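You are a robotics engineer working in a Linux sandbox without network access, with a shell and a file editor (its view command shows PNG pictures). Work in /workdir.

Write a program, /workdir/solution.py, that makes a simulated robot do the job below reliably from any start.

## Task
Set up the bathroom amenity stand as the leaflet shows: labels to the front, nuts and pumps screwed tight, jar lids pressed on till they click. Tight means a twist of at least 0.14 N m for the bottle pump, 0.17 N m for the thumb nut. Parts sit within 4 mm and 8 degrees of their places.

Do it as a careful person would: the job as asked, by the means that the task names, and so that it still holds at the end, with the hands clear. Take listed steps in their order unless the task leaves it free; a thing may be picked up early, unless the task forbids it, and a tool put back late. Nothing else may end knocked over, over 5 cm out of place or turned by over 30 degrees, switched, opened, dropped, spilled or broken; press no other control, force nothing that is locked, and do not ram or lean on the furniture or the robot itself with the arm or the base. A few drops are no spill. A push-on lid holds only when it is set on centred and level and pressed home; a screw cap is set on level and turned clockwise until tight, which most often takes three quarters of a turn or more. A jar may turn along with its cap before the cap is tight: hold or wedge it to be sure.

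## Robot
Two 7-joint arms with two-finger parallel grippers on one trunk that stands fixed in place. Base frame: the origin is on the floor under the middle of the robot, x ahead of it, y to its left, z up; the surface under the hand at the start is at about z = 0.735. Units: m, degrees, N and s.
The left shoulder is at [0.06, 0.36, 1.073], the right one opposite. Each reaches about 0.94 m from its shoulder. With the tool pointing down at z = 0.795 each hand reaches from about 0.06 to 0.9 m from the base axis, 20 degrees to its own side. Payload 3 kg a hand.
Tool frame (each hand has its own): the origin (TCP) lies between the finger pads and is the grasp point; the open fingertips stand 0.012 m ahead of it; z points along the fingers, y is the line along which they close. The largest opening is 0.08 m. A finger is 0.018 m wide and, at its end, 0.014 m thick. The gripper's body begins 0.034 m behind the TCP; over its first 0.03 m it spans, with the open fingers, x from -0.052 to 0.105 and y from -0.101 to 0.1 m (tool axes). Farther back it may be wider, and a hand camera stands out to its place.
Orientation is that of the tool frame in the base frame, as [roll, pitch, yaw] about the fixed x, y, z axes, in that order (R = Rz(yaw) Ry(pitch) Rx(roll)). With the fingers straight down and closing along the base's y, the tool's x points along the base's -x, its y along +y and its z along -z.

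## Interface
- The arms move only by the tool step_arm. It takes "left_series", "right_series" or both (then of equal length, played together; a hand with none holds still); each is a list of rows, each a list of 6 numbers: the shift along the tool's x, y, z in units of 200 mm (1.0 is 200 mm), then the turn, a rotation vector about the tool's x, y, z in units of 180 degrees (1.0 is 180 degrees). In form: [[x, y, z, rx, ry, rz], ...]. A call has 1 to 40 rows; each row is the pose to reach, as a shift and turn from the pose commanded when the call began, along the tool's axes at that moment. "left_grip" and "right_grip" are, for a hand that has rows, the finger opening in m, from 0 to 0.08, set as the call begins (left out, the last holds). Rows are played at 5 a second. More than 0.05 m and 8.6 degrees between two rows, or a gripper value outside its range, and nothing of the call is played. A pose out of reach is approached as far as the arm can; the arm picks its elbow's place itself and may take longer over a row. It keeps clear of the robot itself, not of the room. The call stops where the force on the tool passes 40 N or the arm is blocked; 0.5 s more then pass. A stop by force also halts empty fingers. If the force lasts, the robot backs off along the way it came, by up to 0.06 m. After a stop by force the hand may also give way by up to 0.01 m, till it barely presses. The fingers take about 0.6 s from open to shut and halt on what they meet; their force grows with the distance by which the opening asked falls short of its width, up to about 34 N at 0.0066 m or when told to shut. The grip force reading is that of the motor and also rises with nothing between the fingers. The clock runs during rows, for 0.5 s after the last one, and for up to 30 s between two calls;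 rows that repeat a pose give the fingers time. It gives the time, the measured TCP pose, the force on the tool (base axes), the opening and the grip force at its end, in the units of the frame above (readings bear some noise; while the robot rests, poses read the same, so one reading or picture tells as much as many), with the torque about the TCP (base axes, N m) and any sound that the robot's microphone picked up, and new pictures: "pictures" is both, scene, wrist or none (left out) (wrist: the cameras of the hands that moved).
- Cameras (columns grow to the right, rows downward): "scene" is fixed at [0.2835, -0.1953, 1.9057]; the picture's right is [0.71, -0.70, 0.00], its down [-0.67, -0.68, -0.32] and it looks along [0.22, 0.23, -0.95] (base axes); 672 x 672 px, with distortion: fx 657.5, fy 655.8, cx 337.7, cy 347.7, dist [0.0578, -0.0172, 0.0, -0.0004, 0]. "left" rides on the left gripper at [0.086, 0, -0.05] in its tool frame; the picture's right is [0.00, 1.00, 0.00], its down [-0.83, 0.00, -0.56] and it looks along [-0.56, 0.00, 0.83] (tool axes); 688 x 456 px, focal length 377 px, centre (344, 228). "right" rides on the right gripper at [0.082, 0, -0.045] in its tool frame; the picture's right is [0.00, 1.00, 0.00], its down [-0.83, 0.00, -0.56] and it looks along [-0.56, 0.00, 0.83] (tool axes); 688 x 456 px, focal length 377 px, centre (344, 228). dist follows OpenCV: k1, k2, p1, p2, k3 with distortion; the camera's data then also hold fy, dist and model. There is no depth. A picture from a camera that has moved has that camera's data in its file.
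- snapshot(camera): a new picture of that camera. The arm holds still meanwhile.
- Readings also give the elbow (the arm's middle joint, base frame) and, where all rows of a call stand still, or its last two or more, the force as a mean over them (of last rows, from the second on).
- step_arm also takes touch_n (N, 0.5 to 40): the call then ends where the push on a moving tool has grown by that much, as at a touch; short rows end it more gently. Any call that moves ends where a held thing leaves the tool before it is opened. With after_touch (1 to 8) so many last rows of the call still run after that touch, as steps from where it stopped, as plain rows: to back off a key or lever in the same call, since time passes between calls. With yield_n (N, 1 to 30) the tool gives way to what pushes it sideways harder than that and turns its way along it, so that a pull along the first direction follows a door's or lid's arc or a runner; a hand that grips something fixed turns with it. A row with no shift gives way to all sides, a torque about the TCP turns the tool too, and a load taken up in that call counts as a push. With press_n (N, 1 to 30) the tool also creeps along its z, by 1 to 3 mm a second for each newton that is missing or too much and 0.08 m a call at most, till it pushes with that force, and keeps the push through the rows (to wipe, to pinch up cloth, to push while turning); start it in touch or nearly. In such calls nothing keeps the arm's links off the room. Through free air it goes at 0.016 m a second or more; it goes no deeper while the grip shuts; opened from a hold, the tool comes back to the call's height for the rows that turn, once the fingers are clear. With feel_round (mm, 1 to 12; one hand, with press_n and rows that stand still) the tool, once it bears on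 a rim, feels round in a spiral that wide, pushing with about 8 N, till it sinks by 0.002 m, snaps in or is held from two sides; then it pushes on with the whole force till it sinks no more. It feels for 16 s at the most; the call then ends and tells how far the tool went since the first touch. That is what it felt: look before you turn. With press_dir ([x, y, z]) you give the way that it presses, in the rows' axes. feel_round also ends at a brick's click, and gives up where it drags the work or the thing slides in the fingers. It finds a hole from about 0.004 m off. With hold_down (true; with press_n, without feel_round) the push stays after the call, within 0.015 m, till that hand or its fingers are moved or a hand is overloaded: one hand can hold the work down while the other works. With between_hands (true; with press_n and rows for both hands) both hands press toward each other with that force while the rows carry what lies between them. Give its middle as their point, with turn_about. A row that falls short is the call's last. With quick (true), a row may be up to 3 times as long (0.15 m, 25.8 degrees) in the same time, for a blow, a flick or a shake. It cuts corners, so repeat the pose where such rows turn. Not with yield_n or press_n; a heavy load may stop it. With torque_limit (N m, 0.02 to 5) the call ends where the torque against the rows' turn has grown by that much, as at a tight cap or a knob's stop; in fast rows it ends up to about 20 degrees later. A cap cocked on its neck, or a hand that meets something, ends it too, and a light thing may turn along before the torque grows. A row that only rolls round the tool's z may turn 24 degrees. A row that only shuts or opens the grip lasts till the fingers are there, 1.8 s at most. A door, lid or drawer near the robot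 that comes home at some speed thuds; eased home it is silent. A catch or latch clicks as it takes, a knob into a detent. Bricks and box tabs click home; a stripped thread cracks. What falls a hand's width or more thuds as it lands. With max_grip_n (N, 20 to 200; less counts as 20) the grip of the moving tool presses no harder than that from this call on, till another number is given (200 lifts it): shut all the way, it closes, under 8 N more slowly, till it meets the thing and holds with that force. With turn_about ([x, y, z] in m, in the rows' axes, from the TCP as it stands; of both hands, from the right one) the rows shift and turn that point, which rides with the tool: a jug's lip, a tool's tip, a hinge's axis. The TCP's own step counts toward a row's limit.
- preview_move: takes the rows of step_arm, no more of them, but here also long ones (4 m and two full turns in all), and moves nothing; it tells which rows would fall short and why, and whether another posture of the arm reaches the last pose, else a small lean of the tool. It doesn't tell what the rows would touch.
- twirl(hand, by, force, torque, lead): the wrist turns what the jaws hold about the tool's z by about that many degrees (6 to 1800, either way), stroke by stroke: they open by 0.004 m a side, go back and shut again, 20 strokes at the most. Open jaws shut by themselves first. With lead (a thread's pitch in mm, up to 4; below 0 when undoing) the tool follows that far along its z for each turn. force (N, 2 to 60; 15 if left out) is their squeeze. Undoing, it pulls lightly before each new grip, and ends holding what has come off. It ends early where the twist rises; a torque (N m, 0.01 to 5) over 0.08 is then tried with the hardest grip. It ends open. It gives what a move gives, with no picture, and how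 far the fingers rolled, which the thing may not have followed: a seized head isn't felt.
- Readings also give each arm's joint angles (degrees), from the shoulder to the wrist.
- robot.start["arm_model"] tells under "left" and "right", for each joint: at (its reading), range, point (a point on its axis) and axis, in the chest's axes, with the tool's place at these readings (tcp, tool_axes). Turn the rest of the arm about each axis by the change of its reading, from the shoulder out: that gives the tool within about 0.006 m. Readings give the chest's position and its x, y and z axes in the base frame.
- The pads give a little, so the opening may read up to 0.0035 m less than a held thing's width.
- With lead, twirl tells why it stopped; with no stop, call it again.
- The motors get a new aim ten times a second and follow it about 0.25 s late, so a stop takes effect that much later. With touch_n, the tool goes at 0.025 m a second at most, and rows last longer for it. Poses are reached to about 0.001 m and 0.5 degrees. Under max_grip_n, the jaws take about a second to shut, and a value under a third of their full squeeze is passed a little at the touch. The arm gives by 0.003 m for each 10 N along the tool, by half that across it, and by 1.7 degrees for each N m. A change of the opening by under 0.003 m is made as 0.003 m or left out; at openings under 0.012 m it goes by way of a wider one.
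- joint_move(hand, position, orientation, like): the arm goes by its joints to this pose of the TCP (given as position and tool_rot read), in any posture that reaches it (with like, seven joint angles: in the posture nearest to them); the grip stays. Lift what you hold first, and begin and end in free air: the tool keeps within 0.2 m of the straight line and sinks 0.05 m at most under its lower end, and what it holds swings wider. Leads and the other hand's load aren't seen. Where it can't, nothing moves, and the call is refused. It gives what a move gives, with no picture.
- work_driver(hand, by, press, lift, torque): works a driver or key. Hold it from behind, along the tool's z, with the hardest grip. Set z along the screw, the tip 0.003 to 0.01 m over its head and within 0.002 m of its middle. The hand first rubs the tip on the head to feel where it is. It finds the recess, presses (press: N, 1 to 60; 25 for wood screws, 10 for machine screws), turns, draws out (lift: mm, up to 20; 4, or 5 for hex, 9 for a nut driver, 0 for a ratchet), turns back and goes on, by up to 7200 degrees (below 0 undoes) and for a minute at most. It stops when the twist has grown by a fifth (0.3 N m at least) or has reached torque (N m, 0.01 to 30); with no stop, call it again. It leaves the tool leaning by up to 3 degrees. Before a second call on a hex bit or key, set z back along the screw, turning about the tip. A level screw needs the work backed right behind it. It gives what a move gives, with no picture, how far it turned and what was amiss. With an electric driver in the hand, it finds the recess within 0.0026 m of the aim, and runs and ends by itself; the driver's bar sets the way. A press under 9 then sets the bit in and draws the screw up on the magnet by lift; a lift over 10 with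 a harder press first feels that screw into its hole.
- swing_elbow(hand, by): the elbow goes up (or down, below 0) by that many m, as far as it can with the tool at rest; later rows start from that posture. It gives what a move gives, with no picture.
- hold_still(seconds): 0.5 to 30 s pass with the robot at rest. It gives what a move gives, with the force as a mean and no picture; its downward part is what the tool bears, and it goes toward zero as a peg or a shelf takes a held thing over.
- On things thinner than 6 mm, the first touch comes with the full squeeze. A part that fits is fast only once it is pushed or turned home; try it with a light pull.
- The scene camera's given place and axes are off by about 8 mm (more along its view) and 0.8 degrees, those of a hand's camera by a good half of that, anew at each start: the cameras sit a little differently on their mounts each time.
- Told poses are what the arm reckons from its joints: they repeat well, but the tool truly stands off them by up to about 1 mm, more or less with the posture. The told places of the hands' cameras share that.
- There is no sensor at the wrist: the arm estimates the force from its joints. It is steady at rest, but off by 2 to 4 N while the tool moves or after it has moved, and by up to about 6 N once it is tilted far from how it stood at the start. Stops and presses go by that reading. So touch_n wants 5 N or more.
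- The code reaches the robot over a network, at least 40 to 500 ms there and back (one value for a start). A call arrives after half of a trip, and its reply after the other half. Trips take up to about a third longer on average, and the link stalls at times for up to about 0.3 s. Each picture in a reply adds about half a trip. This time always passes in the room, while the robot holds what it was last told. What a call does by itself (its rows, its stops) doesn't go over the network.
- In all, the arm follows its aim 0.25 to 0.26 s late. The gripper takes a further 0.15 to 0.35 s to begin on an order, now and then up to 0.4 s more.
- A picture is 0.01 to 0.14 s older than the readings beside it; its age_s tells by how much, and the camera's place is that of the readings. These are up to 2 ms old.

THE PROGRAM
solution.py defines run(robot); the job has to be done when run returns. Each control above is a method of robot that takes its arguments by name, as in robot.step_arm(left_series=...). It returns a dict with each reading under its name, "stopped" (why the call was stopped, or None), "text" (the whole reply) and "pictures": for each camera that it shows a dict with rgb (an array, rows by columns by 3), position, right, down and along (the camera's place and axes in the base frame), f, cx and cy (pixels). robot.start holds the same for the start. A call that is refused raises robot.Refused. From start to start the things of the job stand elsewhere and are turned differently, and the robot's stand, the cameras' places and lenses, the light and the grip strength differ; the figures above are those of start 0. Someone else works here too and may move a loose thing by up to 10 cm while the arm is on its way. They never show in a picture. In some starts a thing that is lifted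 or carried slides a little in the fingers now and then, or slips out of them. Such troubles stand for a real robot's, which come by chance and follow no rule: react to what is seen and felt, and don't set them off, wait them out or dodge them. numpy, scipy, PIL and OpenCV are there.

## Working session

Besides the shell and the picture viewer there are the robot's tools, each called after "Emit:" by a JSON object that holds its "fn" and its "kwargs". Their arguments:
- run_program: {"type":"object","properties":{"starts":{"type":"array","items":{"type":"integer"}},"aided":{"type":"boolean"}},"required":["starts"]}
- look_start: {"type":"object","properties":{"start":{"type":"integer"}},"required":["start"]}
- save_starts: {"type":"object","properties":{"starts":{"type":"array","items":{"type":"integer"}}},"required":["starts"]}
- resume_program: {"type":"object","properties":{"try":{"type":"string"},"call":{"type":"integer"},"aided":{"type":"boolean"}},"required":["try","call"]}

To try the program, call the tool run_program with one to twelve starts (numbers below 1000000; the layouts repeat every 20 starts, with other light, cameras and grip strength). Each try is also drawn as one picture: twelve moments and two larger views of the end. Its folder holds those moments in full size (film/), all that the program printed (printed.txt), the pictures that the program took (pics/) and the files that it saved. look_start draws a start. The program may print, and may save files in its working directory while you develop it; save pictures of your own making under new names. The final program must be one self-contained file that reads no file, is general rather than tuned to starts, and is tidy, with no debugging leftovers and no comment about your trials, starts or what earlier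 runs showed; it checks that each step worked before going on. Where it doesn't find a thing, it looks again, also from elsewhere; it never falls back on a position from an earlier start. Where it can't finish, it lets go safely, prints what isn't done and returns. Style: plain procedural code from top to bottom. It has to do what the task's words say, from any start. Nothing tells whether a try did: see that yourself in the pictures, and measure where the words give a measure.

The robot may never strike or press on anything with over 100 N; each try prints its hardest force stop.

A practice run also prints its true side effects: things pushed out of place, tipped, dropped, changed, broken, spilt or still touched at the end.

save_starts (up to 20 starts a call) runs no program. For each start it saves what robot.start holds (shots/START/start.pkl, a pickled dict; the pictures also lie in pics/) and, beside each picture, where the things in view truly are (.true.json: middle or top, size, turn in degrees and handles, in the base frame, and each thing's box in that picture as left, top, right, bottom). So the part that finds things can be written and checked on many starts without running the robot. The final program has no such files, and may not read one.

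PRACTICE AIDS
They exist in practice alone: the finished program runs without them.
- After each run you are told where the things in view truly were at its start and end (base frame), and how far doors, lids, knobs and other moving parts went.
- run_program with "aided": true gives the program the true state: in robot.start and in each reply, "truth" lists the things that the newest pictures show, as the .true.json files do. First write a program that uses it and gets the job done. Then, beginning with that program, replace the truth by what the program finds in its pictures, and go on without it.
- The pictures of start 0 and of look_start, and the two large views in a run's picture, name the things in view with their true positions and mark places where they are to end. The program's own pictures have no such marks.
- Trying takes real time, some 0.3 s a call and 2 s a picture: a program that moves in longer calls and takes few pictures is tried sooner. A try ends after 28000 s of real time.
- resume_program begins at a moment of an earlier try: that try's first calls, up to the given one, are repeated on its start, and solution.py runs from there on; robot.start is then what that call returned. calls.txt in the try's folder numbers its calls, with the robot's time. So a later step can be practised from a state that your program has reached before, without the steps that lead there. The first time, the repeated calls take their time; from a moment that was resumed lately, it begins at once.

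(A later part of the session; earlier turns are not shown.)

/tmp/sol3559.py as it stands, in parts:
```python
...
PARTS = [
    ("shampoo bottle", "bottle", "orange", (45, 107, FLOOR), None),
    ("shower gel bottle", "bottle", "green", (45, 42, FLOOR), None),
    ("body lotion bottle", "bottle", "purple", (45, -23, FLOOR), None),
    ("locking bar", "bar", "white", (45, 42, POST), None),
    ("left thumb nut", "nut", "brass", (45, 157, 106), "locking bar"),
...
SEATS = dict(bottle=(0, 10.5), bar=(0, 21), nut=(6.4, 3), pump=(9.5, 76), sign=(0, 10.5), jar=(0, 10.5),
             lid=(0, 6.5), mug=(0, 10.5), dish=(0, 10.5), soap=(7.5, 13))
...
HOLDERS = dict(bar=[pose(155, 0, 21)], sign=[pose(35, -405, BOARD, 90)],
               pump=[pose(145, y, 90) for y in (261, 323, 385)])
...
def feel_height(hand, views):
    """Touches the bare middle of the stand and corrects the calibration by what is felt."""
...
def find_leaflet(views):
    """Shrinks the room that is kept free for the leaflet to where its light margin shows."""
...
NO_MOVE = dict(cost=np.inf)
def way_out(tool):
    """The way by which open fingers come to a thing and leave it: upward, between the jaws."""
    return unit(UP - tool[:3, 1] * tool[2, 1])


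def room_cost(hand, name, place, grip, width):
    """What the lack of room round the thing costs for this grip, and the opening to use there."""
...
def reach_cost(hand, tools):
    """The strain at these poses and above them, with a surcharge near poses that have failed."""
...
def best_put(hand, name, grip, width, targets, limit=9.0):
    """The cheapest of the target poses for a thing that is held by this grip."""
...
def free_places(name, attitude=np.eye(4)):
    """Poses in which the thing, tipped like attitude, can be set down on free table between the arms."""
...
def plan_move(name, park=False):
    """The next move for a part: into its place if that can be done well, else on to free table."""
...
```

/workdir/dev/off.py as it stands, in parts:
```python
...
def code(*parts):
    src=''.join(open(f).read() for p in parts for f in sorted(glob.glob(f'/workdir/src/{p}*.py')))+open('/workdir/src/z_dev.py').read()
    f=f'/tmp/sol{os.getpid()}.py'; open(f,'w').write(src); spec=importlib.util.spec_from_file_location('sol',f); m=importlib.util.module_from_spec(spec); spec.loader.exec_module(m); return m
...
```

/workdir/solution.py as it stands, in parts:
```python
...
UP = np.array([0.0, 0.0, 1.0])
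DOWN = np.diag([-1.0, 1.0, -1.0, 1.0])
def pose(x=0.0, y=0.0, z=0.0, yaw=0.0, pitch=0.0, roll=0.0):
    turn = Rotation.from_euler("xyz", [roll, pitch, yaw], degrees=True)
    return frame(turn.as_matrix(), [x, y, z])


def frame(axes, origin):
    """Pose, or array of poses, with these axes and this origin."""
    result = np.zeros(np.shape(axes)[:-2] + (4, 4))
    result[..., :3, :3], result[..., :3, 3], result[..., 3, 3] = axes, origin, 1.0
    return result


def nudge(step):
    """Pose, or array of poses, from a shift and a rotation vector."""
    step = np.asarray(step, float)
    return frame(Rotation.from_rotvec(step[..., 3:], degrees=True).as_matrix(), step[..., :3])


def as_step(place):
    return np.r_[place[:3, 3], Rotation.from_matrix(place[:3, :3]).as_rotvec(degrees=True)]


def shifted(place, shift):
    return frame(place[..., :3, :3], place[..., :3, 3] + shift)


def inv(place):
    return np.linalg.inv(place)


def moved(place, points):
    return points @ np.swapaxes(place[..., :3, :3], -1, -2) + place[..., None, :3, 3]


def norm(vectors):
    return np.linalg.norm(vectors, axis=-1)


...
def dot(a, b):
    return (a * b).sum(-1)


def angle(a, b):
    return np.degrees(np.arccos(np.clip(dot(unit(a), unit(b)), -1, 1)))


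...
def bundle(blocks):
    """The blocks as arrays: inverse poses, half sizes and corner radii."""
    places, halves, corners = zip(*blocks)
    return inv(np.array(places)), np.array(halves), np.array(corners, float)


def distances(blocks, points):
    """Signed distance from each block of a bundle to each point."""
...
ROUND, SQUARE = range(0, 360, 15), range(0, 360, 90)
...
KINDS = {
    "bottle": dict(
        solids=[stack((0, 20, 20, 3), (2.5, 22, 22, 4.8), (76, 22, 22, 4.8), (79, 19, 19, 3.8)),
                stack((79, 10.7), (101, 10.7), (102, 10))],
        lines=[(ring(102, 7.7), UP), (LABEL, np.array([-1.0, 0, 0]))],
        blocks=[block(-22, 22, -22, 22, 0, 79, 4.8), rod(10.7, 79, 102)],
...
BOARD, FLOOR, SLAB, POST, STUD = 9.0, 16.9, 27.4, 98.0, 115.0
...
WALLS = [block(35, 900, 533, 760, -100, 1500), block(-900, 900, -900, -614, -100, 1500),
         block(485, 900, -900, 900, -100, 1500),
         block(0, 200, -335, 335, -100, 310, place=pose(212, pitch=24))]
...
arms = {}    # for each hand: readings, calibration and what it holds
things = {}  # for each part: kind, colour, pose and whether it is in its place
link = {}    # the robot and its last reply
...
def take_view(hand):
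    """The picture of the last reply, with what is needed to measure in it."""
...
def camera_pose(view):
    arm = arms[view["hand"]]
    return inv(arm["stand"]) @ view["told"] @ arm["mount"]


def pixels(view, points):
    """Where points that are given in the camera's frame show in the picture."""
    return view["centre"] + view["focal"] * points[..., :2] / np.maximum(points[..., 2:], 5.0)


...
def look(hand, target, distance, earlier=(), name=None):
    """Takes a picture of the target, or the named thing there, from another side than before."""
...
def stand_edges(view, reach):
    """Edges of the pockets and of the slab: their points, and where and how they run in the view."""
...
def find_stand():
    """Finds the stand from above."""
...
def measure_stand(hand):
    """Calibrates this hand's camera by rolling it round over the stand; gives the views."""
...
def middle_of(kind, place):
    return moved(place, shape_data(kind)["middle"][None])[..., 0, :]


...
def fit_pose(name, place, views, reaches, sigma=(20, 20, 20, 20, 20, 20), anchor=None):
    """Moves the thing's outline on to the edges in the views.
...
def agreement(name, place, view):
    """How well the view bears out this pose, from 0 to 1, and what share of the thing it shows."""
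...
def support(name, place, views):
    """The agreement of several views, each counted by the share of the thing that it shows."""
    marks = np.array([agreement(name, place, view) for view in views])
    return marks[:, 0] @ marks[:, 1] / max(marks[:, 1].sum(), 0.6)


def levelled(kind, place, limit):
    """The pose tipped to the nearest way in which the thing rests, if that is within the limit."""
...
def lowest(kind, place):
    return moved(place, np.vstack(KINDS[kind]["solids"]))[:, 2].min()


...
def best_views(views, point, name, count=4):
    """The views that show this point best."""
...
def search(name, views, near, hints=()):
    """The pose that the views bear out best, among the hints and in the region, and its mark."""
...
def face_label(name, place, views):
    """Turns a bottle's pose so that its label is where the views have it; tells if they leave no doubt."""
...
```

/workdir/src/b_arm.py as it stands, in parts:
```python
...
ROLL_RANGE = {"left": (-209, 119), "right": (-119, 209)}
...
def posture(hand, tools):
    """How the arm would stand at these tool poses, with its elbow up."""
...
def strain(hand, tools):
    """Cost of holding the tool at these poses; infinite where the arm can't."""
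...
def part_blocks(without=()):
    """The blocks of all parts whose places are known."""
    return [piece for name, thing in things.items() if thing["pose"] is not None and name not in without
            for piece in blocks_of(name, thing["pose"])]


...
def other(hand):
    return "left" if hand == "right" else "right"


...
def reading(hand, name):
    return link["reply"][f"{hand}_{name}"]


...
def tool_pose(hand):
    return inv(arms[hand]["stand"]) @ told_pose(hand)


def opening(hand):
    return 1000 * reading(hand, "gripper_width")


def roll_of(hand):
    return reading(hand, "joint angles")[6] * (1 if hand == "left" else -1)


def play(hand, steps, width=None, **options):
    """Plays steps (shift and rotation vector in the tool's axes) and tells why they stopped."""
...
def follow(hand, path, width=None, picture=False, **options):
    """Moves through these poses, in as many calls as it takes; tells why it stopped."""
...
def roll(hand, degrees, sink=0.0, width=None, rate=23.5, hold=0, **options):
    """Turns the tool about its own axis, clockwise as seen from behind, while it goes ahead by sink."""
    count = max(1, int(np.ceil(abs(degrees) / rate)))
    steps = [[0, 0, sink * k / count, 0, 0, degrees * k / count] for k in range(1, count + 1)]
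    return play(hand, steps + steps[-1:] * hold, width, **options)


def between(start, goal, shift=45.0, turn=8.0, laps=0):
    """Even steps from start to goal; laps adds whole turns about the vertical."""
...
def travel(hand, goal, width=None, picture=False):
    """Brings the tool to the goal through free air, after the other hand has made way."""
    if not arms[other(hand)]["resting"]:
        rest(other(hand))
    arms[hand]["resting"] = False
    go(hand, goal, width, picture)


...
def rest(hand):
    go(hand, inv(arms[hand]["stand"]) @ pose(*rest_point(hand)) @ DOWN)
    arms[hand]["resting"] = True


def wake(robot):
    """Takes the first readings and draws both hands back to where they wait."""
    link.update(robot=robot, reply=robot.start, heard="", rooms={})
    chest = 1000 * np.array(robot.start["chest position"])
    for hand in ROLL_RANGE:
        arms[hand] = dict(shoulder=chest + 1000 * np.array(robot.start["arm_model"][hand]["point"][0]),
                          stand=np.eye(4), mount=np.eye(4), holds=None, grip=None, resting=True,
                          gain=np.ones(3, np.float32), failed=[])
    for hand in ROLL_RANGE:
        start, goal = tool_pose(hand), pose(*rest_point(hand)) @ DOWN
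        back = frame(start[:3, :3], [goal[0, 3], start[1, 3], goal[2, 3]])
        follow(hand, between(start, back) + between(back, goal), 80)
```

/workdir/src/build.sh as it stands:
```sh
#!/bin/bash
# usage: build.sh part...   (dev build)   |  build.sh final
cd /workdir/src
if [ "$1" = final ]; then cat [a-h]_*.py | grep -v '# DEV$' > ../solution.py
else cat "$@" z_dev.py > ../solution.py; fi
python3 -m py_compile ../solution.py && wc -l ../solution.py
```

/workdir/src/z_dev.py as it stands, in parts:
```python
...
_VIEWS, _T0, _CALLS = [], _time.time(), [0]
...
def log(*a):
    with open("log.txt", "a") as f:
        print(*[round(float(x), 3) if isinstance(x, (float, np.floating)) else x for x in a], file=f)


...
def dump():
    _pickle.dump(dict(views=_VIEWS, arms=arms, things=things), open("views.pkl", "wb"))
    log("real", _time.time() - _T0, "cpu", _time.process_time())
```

```bash
cd /workdir; sed -n 43,100p runs/007_start14/solution.py | cut -c1-240; grep -n "#" runs/007_start14/log.txt | cut -c1-250 | head -50
```

```text
def put(h,p,R,tag,pre=0.015,up=0.97,w=None,tol=0.003):
    p=np.array(p); go(h,[p[0],p[1],up],R,step=.049); mv(h,p+[0,0,pre],R,pictures='wrist',tag=tag+'_hover')
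    r=go(h,p-[0,0,0.003],R,step=0.0015,touch_n=6,tag=tag+'_seat'); T(r,h,tag,'seat',np.round(np.array(r[h+'_position'])-p,4))
    if r[h+'_position'][2]-p[2]>tol:
        r=call(h,'step_arm',tag,'feel',**{h+'_series':[[0]*6]*5},press_n=8,feel_round=4,press_dir=list(R.T@[0,0,-1.]))
    if w: rel(h,w)
def rel(h,w):
    p,R=pose(h); go(h,p,R,grip=w,hold=2); go(h,p+[0,0,0.06],R,step=0.02,pictures='wrist',tag='after')
def turn(h,deg,dz=0,rate=23.5,**k):
    n=int(np.ceil(abs(deg)/rate))
    return call(h,'step_arm','turn',deg,**{h+'_series':[[0,0,dz*i/n/0.2,0,0,deg*i/n/180] for i in range(1,n+1)]},**k)
def allow(h):
    import re
    return eval(re.search(r'allow a turn[^\[]*(\[.*\])',S['r']['text']).group(1))
def screw(h,lead,w,n,psi0):
    for i in range(n):
        z0=pose(h)[0][2]
        r=turn(h,270,lead*0.75,torque_limit=0.4)
        if r['stopped']: break
        p,R=pose(h); go(h,p,R,grip=w,hold=1); q=r[h+'_joint angles'][6]
        turn(h,-270); go(h,*pose(h),grip=0,hold=2)
def run(robot):
    import os
    S['robot']=robot; S['r']=robot.start; s=int(os.getcwd().split('start')[-1])
    L=np.array([0.5854,-0.0702,0]); Rr=np.array([0.5858,-0.0691,0])
    try:
      if s==14:
        R=Rz(90)@DOWN
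        go('left',[0.45,0.4,1.05],DOWN)
        pick('right',[0.7403,-0.0691,0.7695],R,0.055,'bar',up=.9)
        put('right',[0.40,-0.1,0.7485],R,'barpark',w=0.055,up=.9)
        go('right',[0.42,-0.5,1.05],DOWN)
        for (x,y,yaw,o),py in (((0.6319,0.1719,0,0),-.023),):
            pick('left',[x,y,0.7445+0.072],Rz(yaw+o)@DOWN,0.06,'bottle')
            put('left',L+[0.045,py,0.7525+0.072],Rz(o)@DOWN,'bottle',w=0.05)
        go('left',[0.45,0.4,1.05],DOWN)
        pick('right',[0.40,-0.1,0.7485],R,0.055,'bar',up=.9)
        put('right',Rr+[0.045,0.042,0.833+0.0135],R,'bar',pre=0.024,w=0.055,up=.9)
        go('right',[0.42,-0.5,1.05],DOWN)
        R=Rz(70)@DOWN
        pick('left',[0.5412,0.3218,0.7445+0.0145],DOWN,0.04,'nut')
        put('left',L+[0.045,.157,0.841+0.0145],R,'nut',pre=0.013,tol=0.009)
        screw('left',0.001,0.032,10,70)
        for tq in (0.3,0.6,1.5):
            call('left','twirl','twirl',tq,hand='left',by=120,force=15,torque=tq,lead=1.0); go('left',*pose('left'),pictures='wrist',tag='nut_tq')
        rel('left',0.04)
        go('left',[*pose('left')[0][:2],0.97],Rz(-70)@DOWN)
        pick('left',[0.73,0.1908,0.8385],DOWN,0.045,'pump')
        R=Rz(50)@DOWN
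        go('left',[*(L[:2]+[0.045,-.023]),0.97],R); mv('left',L+[0.045,-.023,0.95],R)
        go('left',L+[0.045,-.023,0.875],R,step=0.005,touch_n=6)
        put('left',L+[0.045,-.023,0.842+0.0135],R,'pump',pre=0.017,up=0.875,tol=0.0115)
        screw('left',0.003,0.04,6,70)
        for tq in (0.3,0.6,1.5):
            call('left','twirl','twirl',tq,hand='left',by=120,force=15,torque=tq,lead=3.0); go('left',*pose('left'),pictures='wrist',tag='pump_tq')
        rel('left',0.04)
      if s==34:
        go('left',[0.45,0.4,1.05],DOWN)
7: # bar grip 0.0378 22.2 [ 0.0004 -0.0005 -0.0001] [] mz -0.03 f [-1.4, -0.2, 1.1] [0.7407, -0.0696, 0.7694] -90.0 t 12.4 real 10
13: # barpark seat [ 0.0007  0.     -0.0003] ["stopped in row 12 (right hand): the force on the tool changed by as much as was asked; the commanded pose now lies on the row's line, as far along as "] mz 0.22 f [-0.4, 0.8, 0.8] [0.4007, -0.1, 0.7482] 
22: # bottle grip 0.0439 22.5 [-0.0001  0.0001 -0.0006] [] mz -0.24 f [-0.5, 1.7, 0.4] [0.6318, 0.172, 0.8159] -179.8 t 40.5 real 35
28: # bottle seat [ 0.0003 -0.0002 -0.0006] ["stopped in row 13 (left hand): the force on the tool changed by as much as was asked; the commanded pose now lies on the row's line, as far along as t"] mz -0.09 f [0.2, 0.1, 1.4] [0.6307, -0.0934, 0.8239
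37: # bar grip 0.0378 22.1 [ 0.0002 -0.0002 -0.0001] [] mz -0.05 f [-0.6, 0.1, 0.0] [0.4002, -0.1002, 0.7484] -89.8 t 68.5 real 62
43: # bar seat [ 0.     -0.0002 -0.0004] ["stopped in row 18 (right hand): the force on the tool changed by as much as was asked; the commanded pose now lies on the row's line, as far along as "] mz -0.02 f [-0.9, -0.1, 1.1] [0.6308, -0.0273, 0.8461]
52: # nut grip 0.022 22.1 [ 0.0004 -0.0001  0.0004] [] mz 0.01 f [-1.0, 0.8, 0.0] [0.5416, 0.3217, 0.7594] 179.6 t 95.6 real 84
58: # nut seat [ 0.0003 -0.0001  0.0064] ["stopped in row 7 (left hand): the force on the tool changed by as much as was asked; the commanded pose now lies on the row's line, as far along as th"] mz -0.06 f [-0.3, 0.7, 1.3] [0.6307, 0.0867, 0.8619] -
59: # turn 270 [] mz -0.01 f [-1.1, 2.5, 1.0] [0.6304, 0.0865, 0.8614] -19.8 t 108.3 real 104
61: # turn -270 [] mz -0.1 f [-1.1, 0.4, 1.0] [0.6304, 0.0863, 0.8605] -109.5 t 112.7 real 108
63: # turn 270 [] mz -0.06 f [-1.7, -0.6, -0.2] [0.6305, 0.0866, 0.8604] -20.0 t 117.6 real 118
65: # turn -270 [] mz -0.1 f [-0.8, 1.4, -0.4] [0.63, 0.0861, 0.8604] -109.4 t 122.1 real 122
67: # turn 270 [] mz -0.07 f [-1.1, 0.7, 1.2] [0.6305, 0.0867, 0.8599] -20.4 t 126.7 real 131
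69: # turn -270 [] mz -0.16 f [0.6, 0.0, -0.4] [0.6305, 0.086, 0.8594] -109.7 t 131.5 real 135
71: # turn 270 [] mz -0.14 f [-0.4, 0.0, 0.7] [0.6305, 0.0864, 0.8586] -20.1 t 136.2 real 148
73: # turn -270 [] mz -0.16 f [-0.8, -0.4, 0.9] [0.6303, 0.0867, 0.8585] -109.3 t 140.6 real 150
75: # turn 270 [] mz -0.22 f [-0.9, -0.6, 0.4] [0.6301, 0.0865, 0.8581] -20.3 t 146.2 real 160
77: # turn -270 [] mz 0.03 f [-0.7, 0.0, 1.9] [0.63, 0.0864, 0.8576] -109.3 t 150.6 real 163
79: # turn 270 [] mz -0.19 f [-0.7, -0.7, 1.1] [0.6306, 0.0864, 0.8571] -19.9 t 155.5 real 173
81: # turn -270 [] mz -0.19 f [0.7, -0.4, 0.3] [0.6308, 0.0866, 0.8572] -109.5 t 160.1 real 177
83: # turn 270 [] mz -0.14 f [-0.5, 0.7, 0.2] [0.6301, 0.0866, 0.8566] -20.0 t 165.2 real 188
85: # turn -270 [] mz 0.03 f [-0.9, 0.3, 0.8] [0.6305, 0.0865, 0.8567] -109.4 t 169.6 real 192
87: # turn 270 [] mz 0.05 f [0.0, -1.4, 0.2] [0.6302, 0.0865, 0.8562] -20.2 t 174.4 real 204
89: # turn -270 [] mz -0.18 f [-0.3, -0.3, -0.1] [0.6303, 0.0865, 0.8552] -109.4 t 178.9 real 208
91: # turn 270 [] mz 0.0 f [2.1, 0.2, 0.4] [0.6305, 0.0868, 0.8551] -19.9 t 185.3 real 220
93: # turn -270 [] mz -0.07 f [-0.8, -0.3, 1.2] [0.63, 0.0864, 0.8543] -109.9 t 190.1 real 224
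95: # turn 270 ['stopped in row 4 (left hand): the torque grew by the amount asked; the commanded pose is now the measured one'] mz 0.06 f [-0.2, 1.5, 1.5] [0.6304, 0.0868, 0.8548] 176.1 t 193.3 real 229
96: # twirl 0.3 ['fingers rolled: 120.0', 'strokes: 3'] mz -0.11 f [-0.3, 0.5, -0.3] [0.6306, 0.0872, 0.855] 96.5 t 210.8 real 255
98: # twirl 0.6 ['fingers rolled: 120.0', 'strokes: 2'] mz -0.14 f [0.5, 0.0, 0.0] [0.6306, 0.0873, 0.8554] -23.6 t 220.3 real 271
100: # twirl 1.5 ['fingers rolled: 120.0', 'strokes: 2'] mz -0.05 f [-0.8, 0.8, 0.4] [0.6304, 0.0871, 0.8559] -23.5 t 236.1 real 294
110: # pump grip 0.0295 22.3 [-0.0004 -0.0002  0.0002] [] mz -0.03 f [0.6, -1.0, 0.6] [0.7296, 0.1906, 0.8387] 180.0 t 253.1 real 308
120: # pump seat [-0.0001  0.      0.0095] ["stopped in row 9 (left hand): the force on the tool changed by as much as was asked; the commanded pose now lies on the row's line, as far along as th"] mz 0.08 f [0.3, -1.0, 0.3] [0.6303, -0.0932, 0.865] 
121: # turn 270 [] mz -0.15 f [0.6, 0.6, 1.3] [0.6305, -0.0927, 0.863] -39.4 t 272.2 real 336
123: # turn -270 [] mz -0.08 f [-0.6, 1.2, 0.0] [0.6304, -0.0923, 0.8628] -129.5 t 276.6 real 341
125: # turn 270 [] mz -0.02 f [-1.1, 0.0, 2.4] [0.6301, -0.0932, 0.8603] -40.2 t 281.3 real 352
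127: # turn -270 [] mz 0.01 f [-0.9, -1.2, 0.2] [0.6303, -0.0927, 0.86] -129.5 t 285.9 real 356
129: # turn 270 [] mz 0.03 f [-1.1, 0.5, 4.9] [0.6298, -0.093, 0.8586] -40.3 t 290.7 real 368
131: # turn -270 [] mz -0.04 f [-1.2, -0.1, -0.5] [0.63, -0.0932, 0.8579] -129.7 t 295.4 real 373
133: # turn 270 [] mz 0.09 f [-0.9, -0.6, 1.1] [0.6299, -0.0931, 0.8554] -39.8 t 300.1 real 381
135: # turn -270 [] mz -0.11 f [-0.8, 0.5, -0.6] [0.6307, -0.0925, 0.8557] -129.7 t 304.7 real 384
137: # turn 270 ['stopped in row 3 (left hand): the torque grew by the amount asked; the commanded pose is now the measured one'] mz -0.05 f [-1.0, 0.4, -0.4] [0.6301, -0.093, 0.8559] -165.4 t 307.7 real 388
138: # twirl 0.3 ['fingers rolled: 12.0', 'strokes: 2', 'stopped: the twist at the wrist rose to the torque asked for'] mz -0.03 f [-1.2, -0.7, 0.7] [0.6305, -0.0926, 0.856] 174.9 t 319.9 real 405
140: # twirl 0.6 ['fingers rolled: 120.0', 'strokes: 2'] mz -0.09 f [-1.2, -1.0, 0.4] [0.63, -0.0936, 0.8561] 55.1 t 330.6 real 425
142: # twirl 1.5 ['fingers rolled: 120.0', 'strokes: 2'] mz -0.05 f [-0.9, -1.0, 0.9] [0.6281, -0.0906, 0.8563] -64.9 t 339.8 real 439
```

```bash
cd /workdir; sed -n 100,150p runs/007_start14/solution.py | cut -c1-200; grep -h "#" runs/007_start34/log.txt runs/007_start54/log.txt | sed 's/the force on the tool changed.*as far along as[^"]*"/touch"/' | cut -c1-300 | head -40
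```

```text
        go('left',[0.45,0.4,1.05],DOWN)
        pick('right',[0.6203,-0.4743,0.7445+0.068],DOWN,0.025,'sign')
        put('right',Rr+[0.0454,-0.1382,0.7525+0.068],Rz(90)@DOWN,'sign',w=0.02)
        for (x,y),py,o in (((0.6222,-0.3243),.012,0),((0.6222,-0.4023),-.050,25)):
            pick('right',[x,y,0.7445+0.048],Rz(o)@DOWN,0.056,'jar')
            put('right',Rr+[-0.045,py,0.7525+0.048],Rz(o)@DOWN,'jar',w=0.048)
        for (x,y),py,o in (((0.5172,-0.2993),.012,25),((0.525,-0.3893),-.050,25)):
            R=Rz(o)@DOWN
            pick('right',[x,y,0.7445+0.018],R,0.058,'lid')
            p=Rr+[-0.045,py,0.7525+0.052-0.0065+0.018]
            put('right',p,R,'lid',tol=0.0055,pre=0.012)
            if py>0:
                for f in (10,20,28): call('right','step_arm','press held',f,right_series=[[0]*6]*10,press_n=f)
            rel('right',0.05); go('right',p+[0,0,0.03],R,grip=0.0,hold=3)
            r=go('right',p,R,step=0.0015,touch_n=6); T(r,'right','lid top')
            for f in (8,15,22,30): call('right','step_arm','press',f,right_series=[[0]*6]*8,press_n=f)
            go('right',p+[0,0,0.05],R,pictures='wrist',tag='lid_done')
        pick('right',[0.6972,-0.3063,0.7445+0.076],Rz(-20)@DOWN,0.07,'mug')
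        put('right',Rr+[-0.045,0.078,0.7525+0.076],Rz(0)@DOWN,'mug',w=0.062)
        pick('right',[0.517,-0.4954,0.7445+0.026],Rz(35)@DOWN,0.07,'soap')
        put('right',[0.4,-0.3,0.7355+0.026],Rz(0)@DOWN,'soap',w=0.064)
        go('right',[0.42,-0.5,1.05],DOWN)
        R=Rz(81.3-90)@DOWN
        pick('left',np.array([0.5379,0.1758,0.7445+0.021])+R@[0,-0.0365,0],R,0.02,'dish')
        put('left',[0.4,0.1,0.7355+0.021],DOWN,'dish',w=0.02)
      if s==54:
        go('right',[0.45,-0.5,1.05],DOWN)
        R=Rz(90)@Ry(-55)@DOWN
        go('left',[0.5,0.35,1.05],Rz(90)@DOWN,grip=0)
        for x,z in ((0.65,0.98),(0.75,0.98)):
            go('left',[x,0.42,z],R,hold=2); r=go('left',[x,0.47,z],R,step=0.0015,touch_n=6); T(r,'left','wall',np.round(pose('left')[0]+R@[0,0,0.0125]-L,4)); go('left',[x,0.42,z],R)
        go('left',[0.5,0.35,1.05],Rz(90)@DOWN)
        for i in range(4): T(go('left',[0.5,0.35-0.3*(i%2==0),1.05],DOWN,step=0.01),'left','free')
    finally: save()
 # sign grip 0.0045 20.5 [0.0004 0.     0.0005] [] mz 0.05 f [1.2, -0.9, 0.9] [0.6207, -0.4743, 0.813] 179.9 t 10.8 real 9
 # sign seat [ 0.0005 -0.0001  0.0005] [] mz 0.08 f [-2.2, -1.9, 5.7] [0.6317, -0.2074, 0.821] -90.0 t 22.4 real 23
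 # jar grip 0.0435 20.5 [ 0.0003 -0.0008  0.0004] [] mz -0.05 f [0.8, 0.3, 0.8] [0.6225, -0.3251, 0.7929] 179.8 t 36.1 real 36
 # jar seat [0.0003 0.0001 0.0004] ["stopped in row 13 (right hand): touch"] mz 0.06 f [1.9, -1.1, 0.5] [0.5411, -0.057, 0.8009] 179.7 t 46.8 real 49
 # jar grip 0.0435 21.4 [0.0005 0.0004 0.0004] [] mz 0.07 f [0.5, 0.2, -0.6] [0.6227, -0.4019, 0.7929] -155.1 t 61.7 real 61
 # jar seat [0.0007 0.0008 0.011 ] ["stopped in row 4 (right hand): touch"] mz 0.04 f [1.2, -1.5, 1.1] [0.5415, -0.1183, 0.8115] -155.2 t 72.1 real 75
 # jar feel ['the right tool went since the first touch: [0.0046, 0.0, 0.0008]', 'stopped in row 5 (right hand): it sank and bears again, or is held from two sides; the commanded pose is now the measured one'] mz -0.04 f [-0.6, -0.2, 2.3] [0.5465, -0.1187, 0.8013] -152.5 t 82.5 real 96
 # lid grip 0.0434 21.1 [ 0.0001  0.0008 -0.    ] [] mz -0.08 f [1.1, -1.0, 0.1] [0.5173, -0.2985, 0.7625] -154.9 t 94.9 real 106
 # lid seat [0.0009 0.0001 0.0007] ["stopped in row 11 (right hand): touch"] mz 0.02 f [-0.4, -0.9, 0.7] [0.5417, -0.057, 0.8167] -154.9 t 106.5 real 120
 # press held 10 [] mz -0.01 f [-0.9, -2.4, 9.6] [0.5419, -0.0568, 0.8163] -154.9 t 109.3 real 126
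 # press held 20 [] mz -0.02 f [-4.9, -4.9, 20.8] [0.542, -0.0566, 0.8162] -154.9 t 112.1 real 134
 # press held 28 [] mz -0.02 f [-7.2, -6.5, 27.5] [0.5423, -0.0564, 0.8161] -154.9 t 114.9 real 139
 # lid top ['heard: snap', "stopped in row 14 (right hand): touch"] mz 0.11 f [0.4, -0.5, -0.7] [0.5406, -0.0571, 0.8285] -155.4 t 124.5 real 149
 # press 8 [] mz 0.14 f [-2.8, -2.4, 8.2] [0.5409, -0.057, 0.8285] -155.3 t 126.8 real 154
 # press 15 [] mz 0.15 f [-4.2, -4.1, 16.2] [0.541, -0.0569, 0.8285] -155.3 t 129.3 real 159
 # press 22 [] mz 0.18 f [-5.2, -4.7, 22.6] [0.5411, -0.0569, 0.8284] -155.3 t 131.7 real 164
 # press 30 [] mz 0.19 f [-7.5, -6.4, 29.4] [0.5413, -0.0569, 0.8284] -155.3 t 134.1 real 169
 # lid grip 0.0432 20.5 [ 0.0001 -0.0003 -0.    ] [] mz -0.04 f [0.7, -1.8, 2.5] [0.5251, -0.3896, 0.7625] -155.0 t 145.2 real 176
 # lid seat [ 0.0004 -0.0009  0.0008] ["stopped in row 10 (right hand): touch"] mz -0.06 f [0.7, -1.0, 2.4] [0.5412, -0.12, 0.8168] -155.1 t 156.8 real 190
 # lid top ["stopped in row 14 (right hand): touch"] mz 0.06 f [0.5, -0.5, 1.2] [0.5411, -0.1192, 0.8286] -154.8 t 166.0 real 197
 # press 8 [] mz 0.04 f [-1.2, -1.2, 8.0] [0.5416, -0.1187, 0.8284] -154.8 t 168.4 real 201
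 # press 15 ['heard: snap'] mz 0.07 f [-5.2, -4.0, 17.2] [0.5411, -0.1189, 0.8276] -154.8 t 170.8 real 204
 # press 22 [] mz 0.1 f [-6.4, -4.9, 21.7] [0.5413, -0.1188, 0.8276] -154.7 t 173.3 real 208
 # press 30 [] mz 0.07 f [-6.7, -5.5, 29.7] [0.5414, -0.1187, 0.8275] -154.8 t 175.7 real 212
 # mug grip 0.0565 21.0 [ 0.0001 -0.0005  0.0003] [] mz -0.12 f [1.4, -0.3, -1.1] [0.6973, -0.3068, 0.8208] 160.3 t 186.1 real 223
 # mug seat [ 0.0006 -0.      0.0001] ["stopped in row 13 (right hand): touch"] mz 0.04 f [1.6, -0.8, -0.6] [0.5414, 0.0089, 0.8286] -179.9 t 197.1 real 236
 # soap grip 0.0554 21.1 [0.     0.0002 0.0001] [] mz 0.0 f [2.1, 0.2, 1.1] [0.517, -0.4952, 0.7706] -145.1 t 212.3 real 250
 # soap seat [0.0005 0.0002 0.0005] ["stopped in row 13 (right hand): touch"] mz 0.04 f [-0.3, 1.0, -1.0] [0.4005, -0.2998, 0.762] 179.8 t 222.9 real 259
 # dish grip 0.0237 0.1 [0.0009 0.0046 0.0087] ['stopped in row 2 (left hand): the force on the tool passed its limit at 52 N (the readings are from after the stop); the commanded pose is now the mea'] mz 0.0 f [-0.6, 1.8, -1.8] [0.5333, 0.1443, 0.7742] 171.0 t 239.0 real 274
 # dish seat [ 0.      0.0001 -0.0028] [] mz 0.06 f [-1.3, 0.9, -0.2] [0.4, 0.1001, 0.7537] -179.8 t 249.0 real 283
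 # wall [0.0643 0.5353 0.9729] ["stopped in row 26 (left hand): touch"] mz 0.14 f [0.5, -3.9, 1.8] [0.6497, 0.4549, 0.9801] -90.2 t 15.3 real 8
 # wall [0.1637 0.5348 0.9723] ["stopped in row 27 (left hand): touch"] mz 0.08 f [-0.1, -2.0, 1.4] [0.7491, 0.4544, 0.9795] -90.1 t 25.4 real 15
 # free [] mz -0.04 f [0.1, 0.3, 0.2] [0.5014, 0.0501, 1.0511] -180.0 t 36.4 real 21
 # free [] mz -0.04 f [0.6, -1.9, 2.4] [0.4985, 0.35, 1.0508] -180.0 t 43.1 real 25
 # free [] mz 0.02 f [1.5, 0.3, 0.6] [0.5009, 0.0501, 1.0483] -179.9 t 49.9 real 30
 # free [] mz 0.02 f [0.0, -3.1, -0.1] [0.5008, 0.3499, 1.0493] 180.0 t 56.6 real 33
```

```bash
cd /workdir/src; cat > f_parts.py <<'EOF'
# ---------------------------------------------------------------- keeping track of the parts

TABLE = ((-380, -610), (400, 600))
SIDE_AIMS = ((-120, 260), (-130, 420), (150, 440), (150, 280), (30, 350))
MIDDLE_AIMS = ((170, 90), (0, 80), (-200, 90), (-270, 330))


def around(point):
    """The region to which a thing at this point may have been moved."""
    return point[:2] - 140, point[:2] + 140


def hand_for(point):
    """The hand to look at this point with: the one that is at work, unless it is too far off."""
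    def effort(hand):
        way = moved(arms[hand]["stand"], point[None])[0] - arms[hand]["shoulder"]
        return max(norm(way[:2]), 760) + 0.2 * abs(way[1]) + 70 * arms[hand]["resting"]

    return min(arms, key=effort)


def sweep(hand, aims):
    """Pictures of these points, mirrored to the hand's own half of the table."""
    side, views = 1 if hand == "left" else -1, []
    for x, y in aims:
        views.append(look(hand, np.array([x, y * side, 30.0]), 300, views))
    return views


def take_stock(views, without=None):
    """Searches the views for the loose parts that are missing or no longer where they were."""
    loose = [name for name in things if not things[name]["done"] and name != without]
    for name in sorted(loose, key=lambda name: (things[name]["pose"] is None, things[name]["colour"] == "white")):
        thing = things[name]
        near, hints = TABLE, HOLDERS.get(thing["kind"], [])
        if thing["pose"] is not None:
            middle = middle_of(thing["kind"], thing["pose"])
            chosen = best_views(views, middle, name)
            if len(chosen) < 2 or support(name, thing["pose"], chosen) > 0.5:
                continue
            near, hints = around(middle), [thing["pose"]]
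        mark, place = search(name, views, near, hints)
        if thing["pose"] is None or mark < 0.55 or norm(middle_of(thing["kind"], place) - middle) > 3:  # DEV
            log("stock", name, mark, None if place is None else as_step(place))  # DEV
        if mark > 0.55:
            thing["pose"] = place


def survey():
    """Calibrates both hands on the stand and finds the parts."""
    for name, kind, colour, goal, base in PARTS:
        things[name] = dict(kind=kind, colour=colour, goal=pose(*goal), base=base, pose=None, moves=0,
                            fastened=False, done=False)
    first, views = find_stand(), []
    for hand in (first, other(first)):
        seen = measure_stand(hand)
        feel_height(hand, seen)
        views += seen + sweep(hand, SIDE_AIMS + ((230, 150),))
    find_leaflet(views)
    take_stock(views)
    for kind in ("nut", "pump", "lid", "mug"):
        twins = sorted((thing for thing in things.values() if thing["kind"] == kind and thing["pose"] is not None),
                       key=lambda thing: thing["goal"][1, 3])
        for thing, place in zip(twins, sorted((thing["pose"] for thing in twins), key=lambda place: place[1, 3])):
            thing["pose"] = place


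def locate(name, views=()):
    """Measures the part's pose anew from close by; if it isn't there, searches the whole table."""
    thing, kind, views = things[name], things[name]["kind"], list(views)
    for _ in range(4):
        if thing["pose"] is None:
            take_stock(sum((sweep(hand, SIDE_AIMS + MIDDLE_AIMS) for hand in arms), []))
        if thing["pose"] is None:
            break
        aim = middle_of(kind, thing["pose"])
        hand = views[0]["hand"] if views else hand_for(aim)
        for count in (2, 3, 4, 5):
            while len(views) < count:
                views.append(look(hand, aim, 240, views, name))
            mark, place = search(name, views, around(aim), [thing["pose"]])
            sure = mark > 0.65
            if sure and kind == "bottle":
                place, sure = face_label(name, place, views)
            if sure or (count > 2 and mark < 0.65):
                break
        log("located", name, mark, sure, len(views), None if place is None else as_step(place), "views", [view["id"] for view in views])  # DEV
        thing["pose"] = place if mark > 0.45 else None
        if mark > 0.45 and norm(middle_of(kind, place) - aim) < 45:
            take_stock(views, name)
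            return
        views = []
    raise RuntimeError("it isn't to be seen")


def stand_as_seen(view):
    """The stand's pose in this view, which shows the small errors of the arm in this posture."""
    seen, sigma = np.eye(4), np.array([1.5, 1.5, 0.7, 0.1, 0.1, 0.2])
    for reach in (9, 5, 3):
        points, spots, normals = stand_edges(dict(view, told=seen_told(view, seen)), reach)
        if len(points) < 30:
            return np.eye(4)

        def misses(change):
            local = moved(inv(camera_pose(view)) @ nudge(change), points)
            return dot(pixels(view, local) - spots, normals)

        change = as_step(seen)
        for scale in (reach, reach / 3, reach / 6):
            weight = 1 / np.hypot(misses(change), scale) / np.sqrt(max(1, len(points) / 60))
            change = least_squares(lambda step: np.r_[weight * misses(step), step / sigma], change, method="lm").x
        seen = nudge(change)
    log("stand seen", as_step(seen), len(points), np.median(np.abs(misses(change))))  # DEV
    return seen if np.median(np.abs(misses(change))) < 0.7 else np.eye(4)


def seen_told(view, seen):
    stand = arms[view["hand"]]["stand"]
    return stand @ inv(seen) @ inv(stand) @ view["told"]


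def fit_in_hand(view):
    """Corrects the grip by what the hand's camera shows of the held thing; tells if it has slid."""
    arm = arms[view["hand"]]
    name, tool = arm["holds"], inv(arm["stand"]) @ view["tool"]
    believed = tool @ inv(arm["grip"])
    place = fit_pose(name, believed, [view], (5, 4, 3, 2), (0.5, 0.3, 0.3, 0.5, 0.7, 1), tool)
    steady = best = agreement(name, place, view)[0]
    if steady < 0.75:
        for sag in (0, 3, 6, 10, 15):
            for tip in (0, 5, -5, 11, -11, 20, -20, 32, -32):
                start = shifted(tool @ pose(pitch=tip) @ inv(arm["grip"]), -sag * way_out(tool))
                trial = fit_pose(name, start, [view], (8, 5, 3, 2), (3, 0.3, 3, 1, 6, 2), tool)
                mark, share = agreement(name, trial, view)
                mark = mark * min(1, 4 * share) - 0.002 * (sag + abs(tip))
                if mark > max(best, steady + 0.12):
                    best, place = mark, trial
    change = as_step(inv(tool) @ place @ arm["grip"])
    log("in hand", name, steady, best, change, "view", view["id"])  # DEV
    arm["grip"] = inv(place) @ tool
    return norm(change[:3]) > 2.5 or norm(change[3:]) > 2.5


EOF
cat > g_hands.py <<'EOF'
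# ---------------------------------------------------------------- handling

STILL = [np.zeros(6)]
THREADS = dict(nut=(1.0, 260, 32), pump=(3.0, 180, 40))  # lead, stroke and opening for the way back


def glide(hand, goal, step, **options):
    """Moves straight to the goal in steps of this length; tells why it stopped."""
    return follow(hand, between(tool_pose(hand), goal, step, 3) + [goal] * 2, **options)


def grasp(name, move, force=200):
    """Checks from just above that the thing is still there, and shuts the fingers on it."""
    hand, thing = move["hand"], things[name]
    tool = thing["pose"] @ move["grip"]
    link["aim"] = hand, tool
    travel(hand, shifted(tool, 60 * way_out(tool)), move["wide"], picture=True)
    view = take_view(hand)
    place = fit_pose(name, thing["pose"], [view], (8, 6, 4, 3, 2), (2, 2, 0.3, 0.3, 0.3, 1))
    mark, share = agreement(name, place, view)
    log("before grasp", name, mark, share, as_step(place @ inv(pose(*place[:3, 3]))  @ inv(frame(thing["pose"][:3, :3], np.zeros(3))))[3:], (place - thing["pose"])[:3, 3], "view", view["id"])  # DEV
    if mark < 0.4 and share > 0.3:
        link["aim"] = None
        raise RuntimeError("it has been moved")
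    if mark > 0.5:
        thing["pose"], tool = place, place @ move["grip"]
    stopped = glide(hand, shifted(tool, 42 * way_out(tool)), 10) or glide(hand, tool, 3, touch_n=9)
    if stopped and norm((tool_pose(hand) - tool)[:3, 3]) > 2.5:
        raise RuntimeError("the fingers met something")
    play(hand, STILL, 0, max_grip_n=force)
    if not -4 < opening(hand) - move["width"] < 3 or opening(hand) < 1:
        play(hand, STILL, move["wide"])
        raise RuntimeError("the fingers didn't find it")
    arms[hand].update(holds=name, grip=move["grip"], width=opening(hand))


def pick(name, move):
    grasp(name, move)
    hand, rise = move["hand"], 85 if things[name]["kind"] == "pump" else 30
    if glide(hand, shifted(tool_pose(hand), rise * UP), 10):
        raise RuntimeError("it can't be lifted")


def release(hand, wide):
    """Opens the fingers and draws them out; gives a picture of the thing."""
    arm, tool = arms[hand], tool_pose(hand)
    things[arm["holds"]]["pose"] = tool @ inv(arm["grip"])
    arm.update(holds=None, grip=None)
    play(hand, STILL, wide)
    if glide(hand, shifted(tool, 60 * way_out(tool)), 10, picture=True):
        raise RuntimeError("the fingers are caught")
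    return take_view(hand)


def aim_at(name, target, view):
    """The target as this view shows it: by the stand, or by the bottle or jar that takes the part."""
    seen, base = stand_as_seen(view), things[name]["base"]
    if things[name]["kind"] in ("pump", "lid"):
        place = fit_pose(base, seen @ things[base]["goal"], [view], (6, 4, 3, 2), (1, 1, 0.1, 0.1, 0.1, 0.5))
        mark, share = agreement(base, place, view)
        log("base", base, mark, share, (place - seen @ things[base]["goal"])[:3, 3])  # DEV
        if mark > 0.5 and share > 0.2:
            seen = shifted(seen, (place - seen @ things[base]["goal"])[:3, 3] * [1, 1, 0])
    return seen @ target


def lower(hand, goal, depth, beyond):
    """Lowers the held thing into a seat of this depth till it bears; tells how far it stays above it."""
    entry = shifted(goal, (depth + 5) * UP)
    stopped = glide(hand, entry, 6)
    if depth > 30 and not stopped:
        stopped = glide(hand, shifted(goal, (depth - 8) * UP), 1.5, touch_n=7) \
            or glide(hand, shifted(goal, 8 * UP), 4, touch_n=8)
    if not stopped:
        glide(hand, shifted(goal, -beyond * UP), 1.2, touch_n=7)
    return (tool_pose(hand) - goal)[2, 3]


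def feel_in(hand, goal):
    """Feels round on the rim for the seat; tells how far the thing stays above it."""
    play(hand, STILL * 5, press_n=8, feel_round=3, press_dir=(-tool_pose(hand)[2, :3]).tolist())
    return (tool_pose(hand) - goal)[2, 3]


def start_thread(hand, width):
    """Turns a cap that has been set on as far as the arm can in one go; gives the opening to leave it by."""
    name, grip = arms[hand]["holds"], arms[hand]["grip"]
    place, lead = tool_pose(hand) @ inv(grip), THREADS[things[name]["kind"]][0]
    path, wide, link["rooms"] = [], width + 5, {}
    for turn in range(8, 185, 8):
        turned = place @ pose(z=-lead * turn / 360 - min(turn / 50, 0.6), yaw=-turn)
        cost, room = room_cost(hand, name, shifted(turned, UP), grip, width)
        if not np.isfinite(cost + strain(hand, turned @ grip)):
            break
        path, wide = path + [turned @ grip], room
    log("start thread", len(path) * 8)  # DEV
    if follow(hand, path + path[-1:], torque_limit=0.45):
        log("start thread stopped")  # DEV
    return wide


def put(name, move):
    """Carries the held thing to its target, seats it there and lets go; gives a picture of it."""
    hand, kind, arm = move["hand"], things[name]["kind"], arms[move["hand"]]
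    depth = SEATS[kind][1] if move["final"] else move.get("depth", 0)
    slack = 1.4 if kind in THREADS else 3.5
    for _ in range(5):
        link["aim"] = hand, move["target"] @ arm["grip"]
        travel(hand, shifted(move["target"], (depth + 28) * UP) @ arm["grip"], picture=True)
        view = take_view(hand)
        if fit_in_hand(view):
            link["rooms"] = {}
            move = dict(move, **best_put(hand, name, arm["grip"], move["width"], move["targets"], 20))
            if not np.isfinite(move["cost"]):
                raise RuntimeError("it has slid too far")
            continue
        goal = (aim_at(name, move["target"], view) if move["final"] else move["target"]) @ arm["grip"]
        above = lower(hand, goal, depth, 0 if kind == "soap" and move["final"] else 5)
        log("lowered", name, above)  # DEV
        if move["final"] and slack < above < depth + 3 and kind not in ("bar", "soap"):
            above = feel_in(hand, goal)
            log("felt", name, above, (tool_pose(hand) - goal)[:3, 3])  # DEV
        if not holding(hand):
            raise RuntimeError("it has slipped out")
        if above < (max(slack, 2) if move["final"] else 7):
            threaded = move["final"] and kind in THREADS
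            return release(hand, start_thread(hand, move["width"]) if threaded else move["release"])
        glide(hand, shifted(goal, (depth + 15) * UP), 6)
    raise RuntimeError("it doesn't go into its seat")


def holding(hand):
    return arms[hand]["holds"] is not None and opening(hand) > 0.5 * arms[hand]["width"]


def best_station(name, holds, width, turn=0):
    """The cheapest hand and grip for working on a thing where it is, with room for a clockwise turn."""
    link["rooms"], place, best = {}, things[name]["pose"], NO_MOVE
    for hand in arms:
        costs = reach_cost(hand, place @ holds) + 0.3 * arms[hand]["resting"]
        spare = posture(hand, place @ holds)["roll"] - turn - ROLL_RANGE[hand][0]
        costs = np.where(spare > 18, costs + np.maximum(45 - spare, 0) / 25, np.inf)
        for index in np.argsort(costs):
            if costs[index] < best["cost"]:
                room, wide = room_cost(hand, name, place, holds[index], width)
                if costs[index] + room < best["cost"]:
                    best = dict(cost=costs[index] + room, hand=hand, grip=holds[index], width=width, wide=wide)
    if best is NO_MOVE:
        raise RuntimeError("no hand has room there")
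    return best


def tighten(name):
    """Screws a cap down, stroke by stroke, till it no longer turns."""
    thing = things[name]
    lead, stroke, wide = THREADS[thing["kind"]]
    thing["pose"] = levelled(thing["kind"], thing["pose"], 30)
    usual, width, _ = KINDS[thing["kind"]]["grips"][0]
    holds = np.array([grip for grip, _, _ in KINDS[thing["kind"]]["grips"]
                      if norm((grip - usual)[:3, 2:].ravel()) < 0.01])
    move = best_station(name, holds, width, stroke)
    hand = move["hand"]
    grasp(name, move, 22)
    arms[hand]["holds"], stops = None, 0
    left = max(thing["pose"][2, 3] - thing["goal"][2, 3], 0)
    for _ in range(int((left + 2) / lead * 360 / stroke) + 4):
        start = roll_of(hand)
        sink = np.clip(left + 0.5, 0, lead * stroke / 360)
        stopped = roll(hand, stroke, sink, rate=8 if stops else 23.5, torque_limit=0.25 if stops else 0.38)
        turned = start - roll_of(hand)
        left -= sink * turned / stroke
        log("stroke", name, turned, left, reading(hand, "moment"))  # DEV
        stops = stops + 1 if stopped and (turned < 30 or not stops) else int(bool(stopped))
        play(hand, STILL, wide)
        if stops == 3:
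            break
        roll(hand, -turned)
        play(hand, STILL, 0)
        if abs(opening(hand) - width) > 4:
            play(hand, STILL, wide)
            raise RuntimeError("the fingers lost it")
    thing["fastened"] = True
    thing["pose"] = tool_pose(hand) @ inv(move["grip"])
    thing["pose"][2, 3] = thing["goal"][2, 3]
    glide(hand, shifted(tool_pose(hand), 60 * UP), 10, picture=True)
    return take_view(hand)


def press(name):
    """Presses a lid home with the fingertips."""
    things[name]["pose"] = levelled("lid", things[name]["pose"], 30)
    move = best_station(name, np.array([pose(z=36, yaw=yaw) @ DOWN for yaw in ROUND]), 0)
    hand, tool = move["hand"], things[name]["pose"] @ move["grip"]
    link["aim"] = hand, tool
    travel(hand, shifted(tool, 40 * UP), max(move["wide"] - 4, 0))
    glide(hand, tool, 8)
    if not glide(hand, shifted(tool, -11 * UP), 1.2, touch_n=7):
        raise RuntimeError("the fingers didn't find it")
    for force in (14, 22, 30):
        play(hand, STILL * 8, press_n=force)
        log("press", force, tool_pose(hand)[2, 3], link["heard"])  # DEV
        if "snap" in link["heard"] and force > 20:
            break
    things[name]["fastened"] = "snap" in link["heard"]
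    glide(hand, shifted(tool, 55 * UP), 10, picture=True)
    return take_view(hand)


def set_aside(hand):
    """Puts the held thing back into a free holder or down on free table."""
    name, grip, link["rooms"] = arms[hand]["holds"], arms[hand]["grip"], {}
    kind, others = things[name]["kind"], bundle(part_blocks([name]))
    choices = [(np.array([place @ pose(yaw=yaw) for yaw in range(0, 360, 30 if kind == "pump" else 180)]), 76)
               for place in HOLDERS.get(kind, []) if kind != "bar" and distances(others, place[None, :3, 3]).min() > 5]
    if not choices:
        attitudes = [np.eye(4)] + KINDS[kind]["rests"]
        choices = [(free_places(name, attitude), 0) for attitude in attitudes]
    for targets, depth in choices:
        move = dict(best_put(hand, name, grip, arms[hand]["width"], targets, 20), hand=hand, final=False,
                    targets=targets, width=arms[hand]["width"], depth=depth if kind == "pump" else 14 * (depth > 0))
        if np.isfinite(move["cost"]):
            return put(name, move)
    raise RuntimeError("there is no room to set it down")


def recover():
    """After a mishap, brings the hand at work into free air with nothing in it."""
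    if link["aim"]:
        arms[link["aim"][0]]["failed"].append(link["aim"][1])
    link["aim"] = None
    for hand, arm in arms.items():
        if arm["resting"]:
            continue
        play(hand, STILL * 3)
        name = arm["holds"]
        if name and not holding(hand):
            log("lost", name)  # DEV
            place = tool_pose(hand) @ inv(arm["grip"])
            things[name]["pose"] = shifted(place, (BOARD - lowest(things[name]["kind"], place)) * UP)
            arm.update(holds=None, grip=None)
        if tool_pose(hand)[2, 3] < 230:
            glide(hand, shifted(tool_pose(hand), 45 * way_out(tool_pose(hand))), 5, touch_n=20)
        if arm["holds"]:
            try:
                set_aside(hand)
            except RuntimeError:
                if holding(hand):
                    glide(hand, shifted(tool_pose(hand), -tool_pose(hand)[2, 3] * UP), 2.5, touch_n=7)
                if arm["holds"]:
                    release(hand, opening(hand) + 12)


EOF
cat > h_main.py <<'EOF'
# ---------------------------------------------------------------- the job


def offset_from_goal(name):
    """How far the part is from its place: sideways, in height and in degrees."""
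    thing = things[name]
    kind, way = thing["kind"], (thing["pose"] - thing["goal"])[:3, 3]
    turn = angle(thing["pose"][:3, 2], UP)
    if kind != "pump" and len(KINDS[kind]["yaws"]) < 3:
        turn = min(norm(as_step(inv(thing["goal"] @ pose(yaw=yaw)) @ thing["pose"])[3:])
                   for yaw in KINDS[kind]["yaws"])
    return norm(way[:2]), way[2], turn


def advance(name, views):
    """Looks at the part and takes the next step with it; gives the pictures taken on leaving it."""
    thing = things[name]
    locate(name, views)
    kind, (aside, above, turn) = thing["kind"], offset_from_goal(name)
    log("offset", name, aside, above, turn)  # DEV
    loose = kind in ("nut", "pump", "lid") and not (thing["fastened"] and above < 2.5)
    if loose and aside < 4 and above < SEATS[kind][0] + 4 and turn < 12:
        return [press(name) if kind == "lid" else tighten(name)]
    if not loose and aside < 3.3 and abs(above) < 3.3 and turn < 6.5:
        thing["done"] = True
        return []
    move = plan_move(name)
    thing.update(fastened=False, moves=thing["moves"] + (not move["final"]))
    pick(name, move)
    link["heard"] = ""
    return [put(name, move)]


def clear_bar(name, views):
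    """Takes the bar off its supports, where the bottles would soon be in the hand's way."""
    locate(name, views)
    if things[name]["pose"][0, 3] < -125:
        return None
    move = plan_move(name, park=True)
    pick(name, move)
    return [put(name, move)]


def persist(step, name):
    """Repeats a step with a part till it has no more to do, with new tries after mishaps."""
    views = []
    for _ in range(10):
        try:
            link["aim"] = None
            views = step(name, views)
            if not views:
                return
        except (RuntimeError, link["robot"].Refused) as trouble:
            log("TROUBLE", name, trouble)  # DEV
            views = []
            recover()
    raise RuntimeError(f"the {name} can't be brought into its place")


def run(robot):
    wake(robot)
    try:
        survey()
        persist(clear_bar, "locking bar")
        for name in things:
            log("=====", name, link["reply"]["time_s"]); save_state(name)  # DEV
            persist(advance, name)
    except (RuntimeError, robot.Refused) as trouble:
        print("Stopped:", trouble)
    for hand in arms:
        if not arms[hand]["resting"]:
            rest(hand)
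    undone = [name for name in things if not things[name]["done"]]
    print("Not done: " + ", ".join(undone) if undone else "The stand is set up.")
EOF
python3 - <<'EOF'
import re
p='/workdir/src/z_dev.py'; s=open(p).read()
s+='''

def save_state(name):
    _pickle.dump(dict(arms=arms, things=things, wall=WALLS[3], call=_CALLS[0]), open(f"state_{list(things).index(name):02d}.pkl", "wb"))


_run, _persist = globals().get("run"), globals().get("persist")


def persist(step, name):
    try:
        _persist(step, name)
    except RuntimeError as e:
        log("GAVE UP", name, e); print("gave up", name, e)
        link["gave"] = link.get("gave", 0) + 1
        if link["gave"] > 2:
            raise


def run(robot):
    import traceback
    try:
        _run(robot)
    except Exception:
        log(traceback.format_exc()); print(traceback.format_exc()[-500:])
    finally:
        dump()
'''
open(p,'w').write(s)
p='/workdir/src/b_arm.py'; s=open(p).read()
s=s.replace('heard="", rooms={})','heard="", rooms={}, aim=None)')
open(p,'w').write(s)
EOF
rm y_survey_test.py; cat > dev.sh <<'EOF'
#!/bin/bash
cd /workdir/src; ./build.sh [a-h]_*.py; python3 -m pyflakes ../solution.py 2>/dev/null
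EOF
chmod +x dev.sh; ./dev.sh; python3 -c "import pyflakes" ; python3 -c "import pylint"; df -h /workdir | tail -1; free -g; du -sh ../runs
```

```text
1849 ../solution.py
/dev/vda        252G  2.2G   79G   3% /
               total        used        free      shared  buff/cache   available
Mem:               3           0           3           0           0           3
Swap:              0           0           0
690M	../runsTraceback (most recent call last):
  File "<string>", line 1, in <module>
    import pyflakes
ModuleNotFoundError: No module named 'pyflakes'
Traceback (most recent call last):
  File "<string>", line 1, in <module>
    import pylint
ModuleNotFoundError: No module named 'pylint'
```

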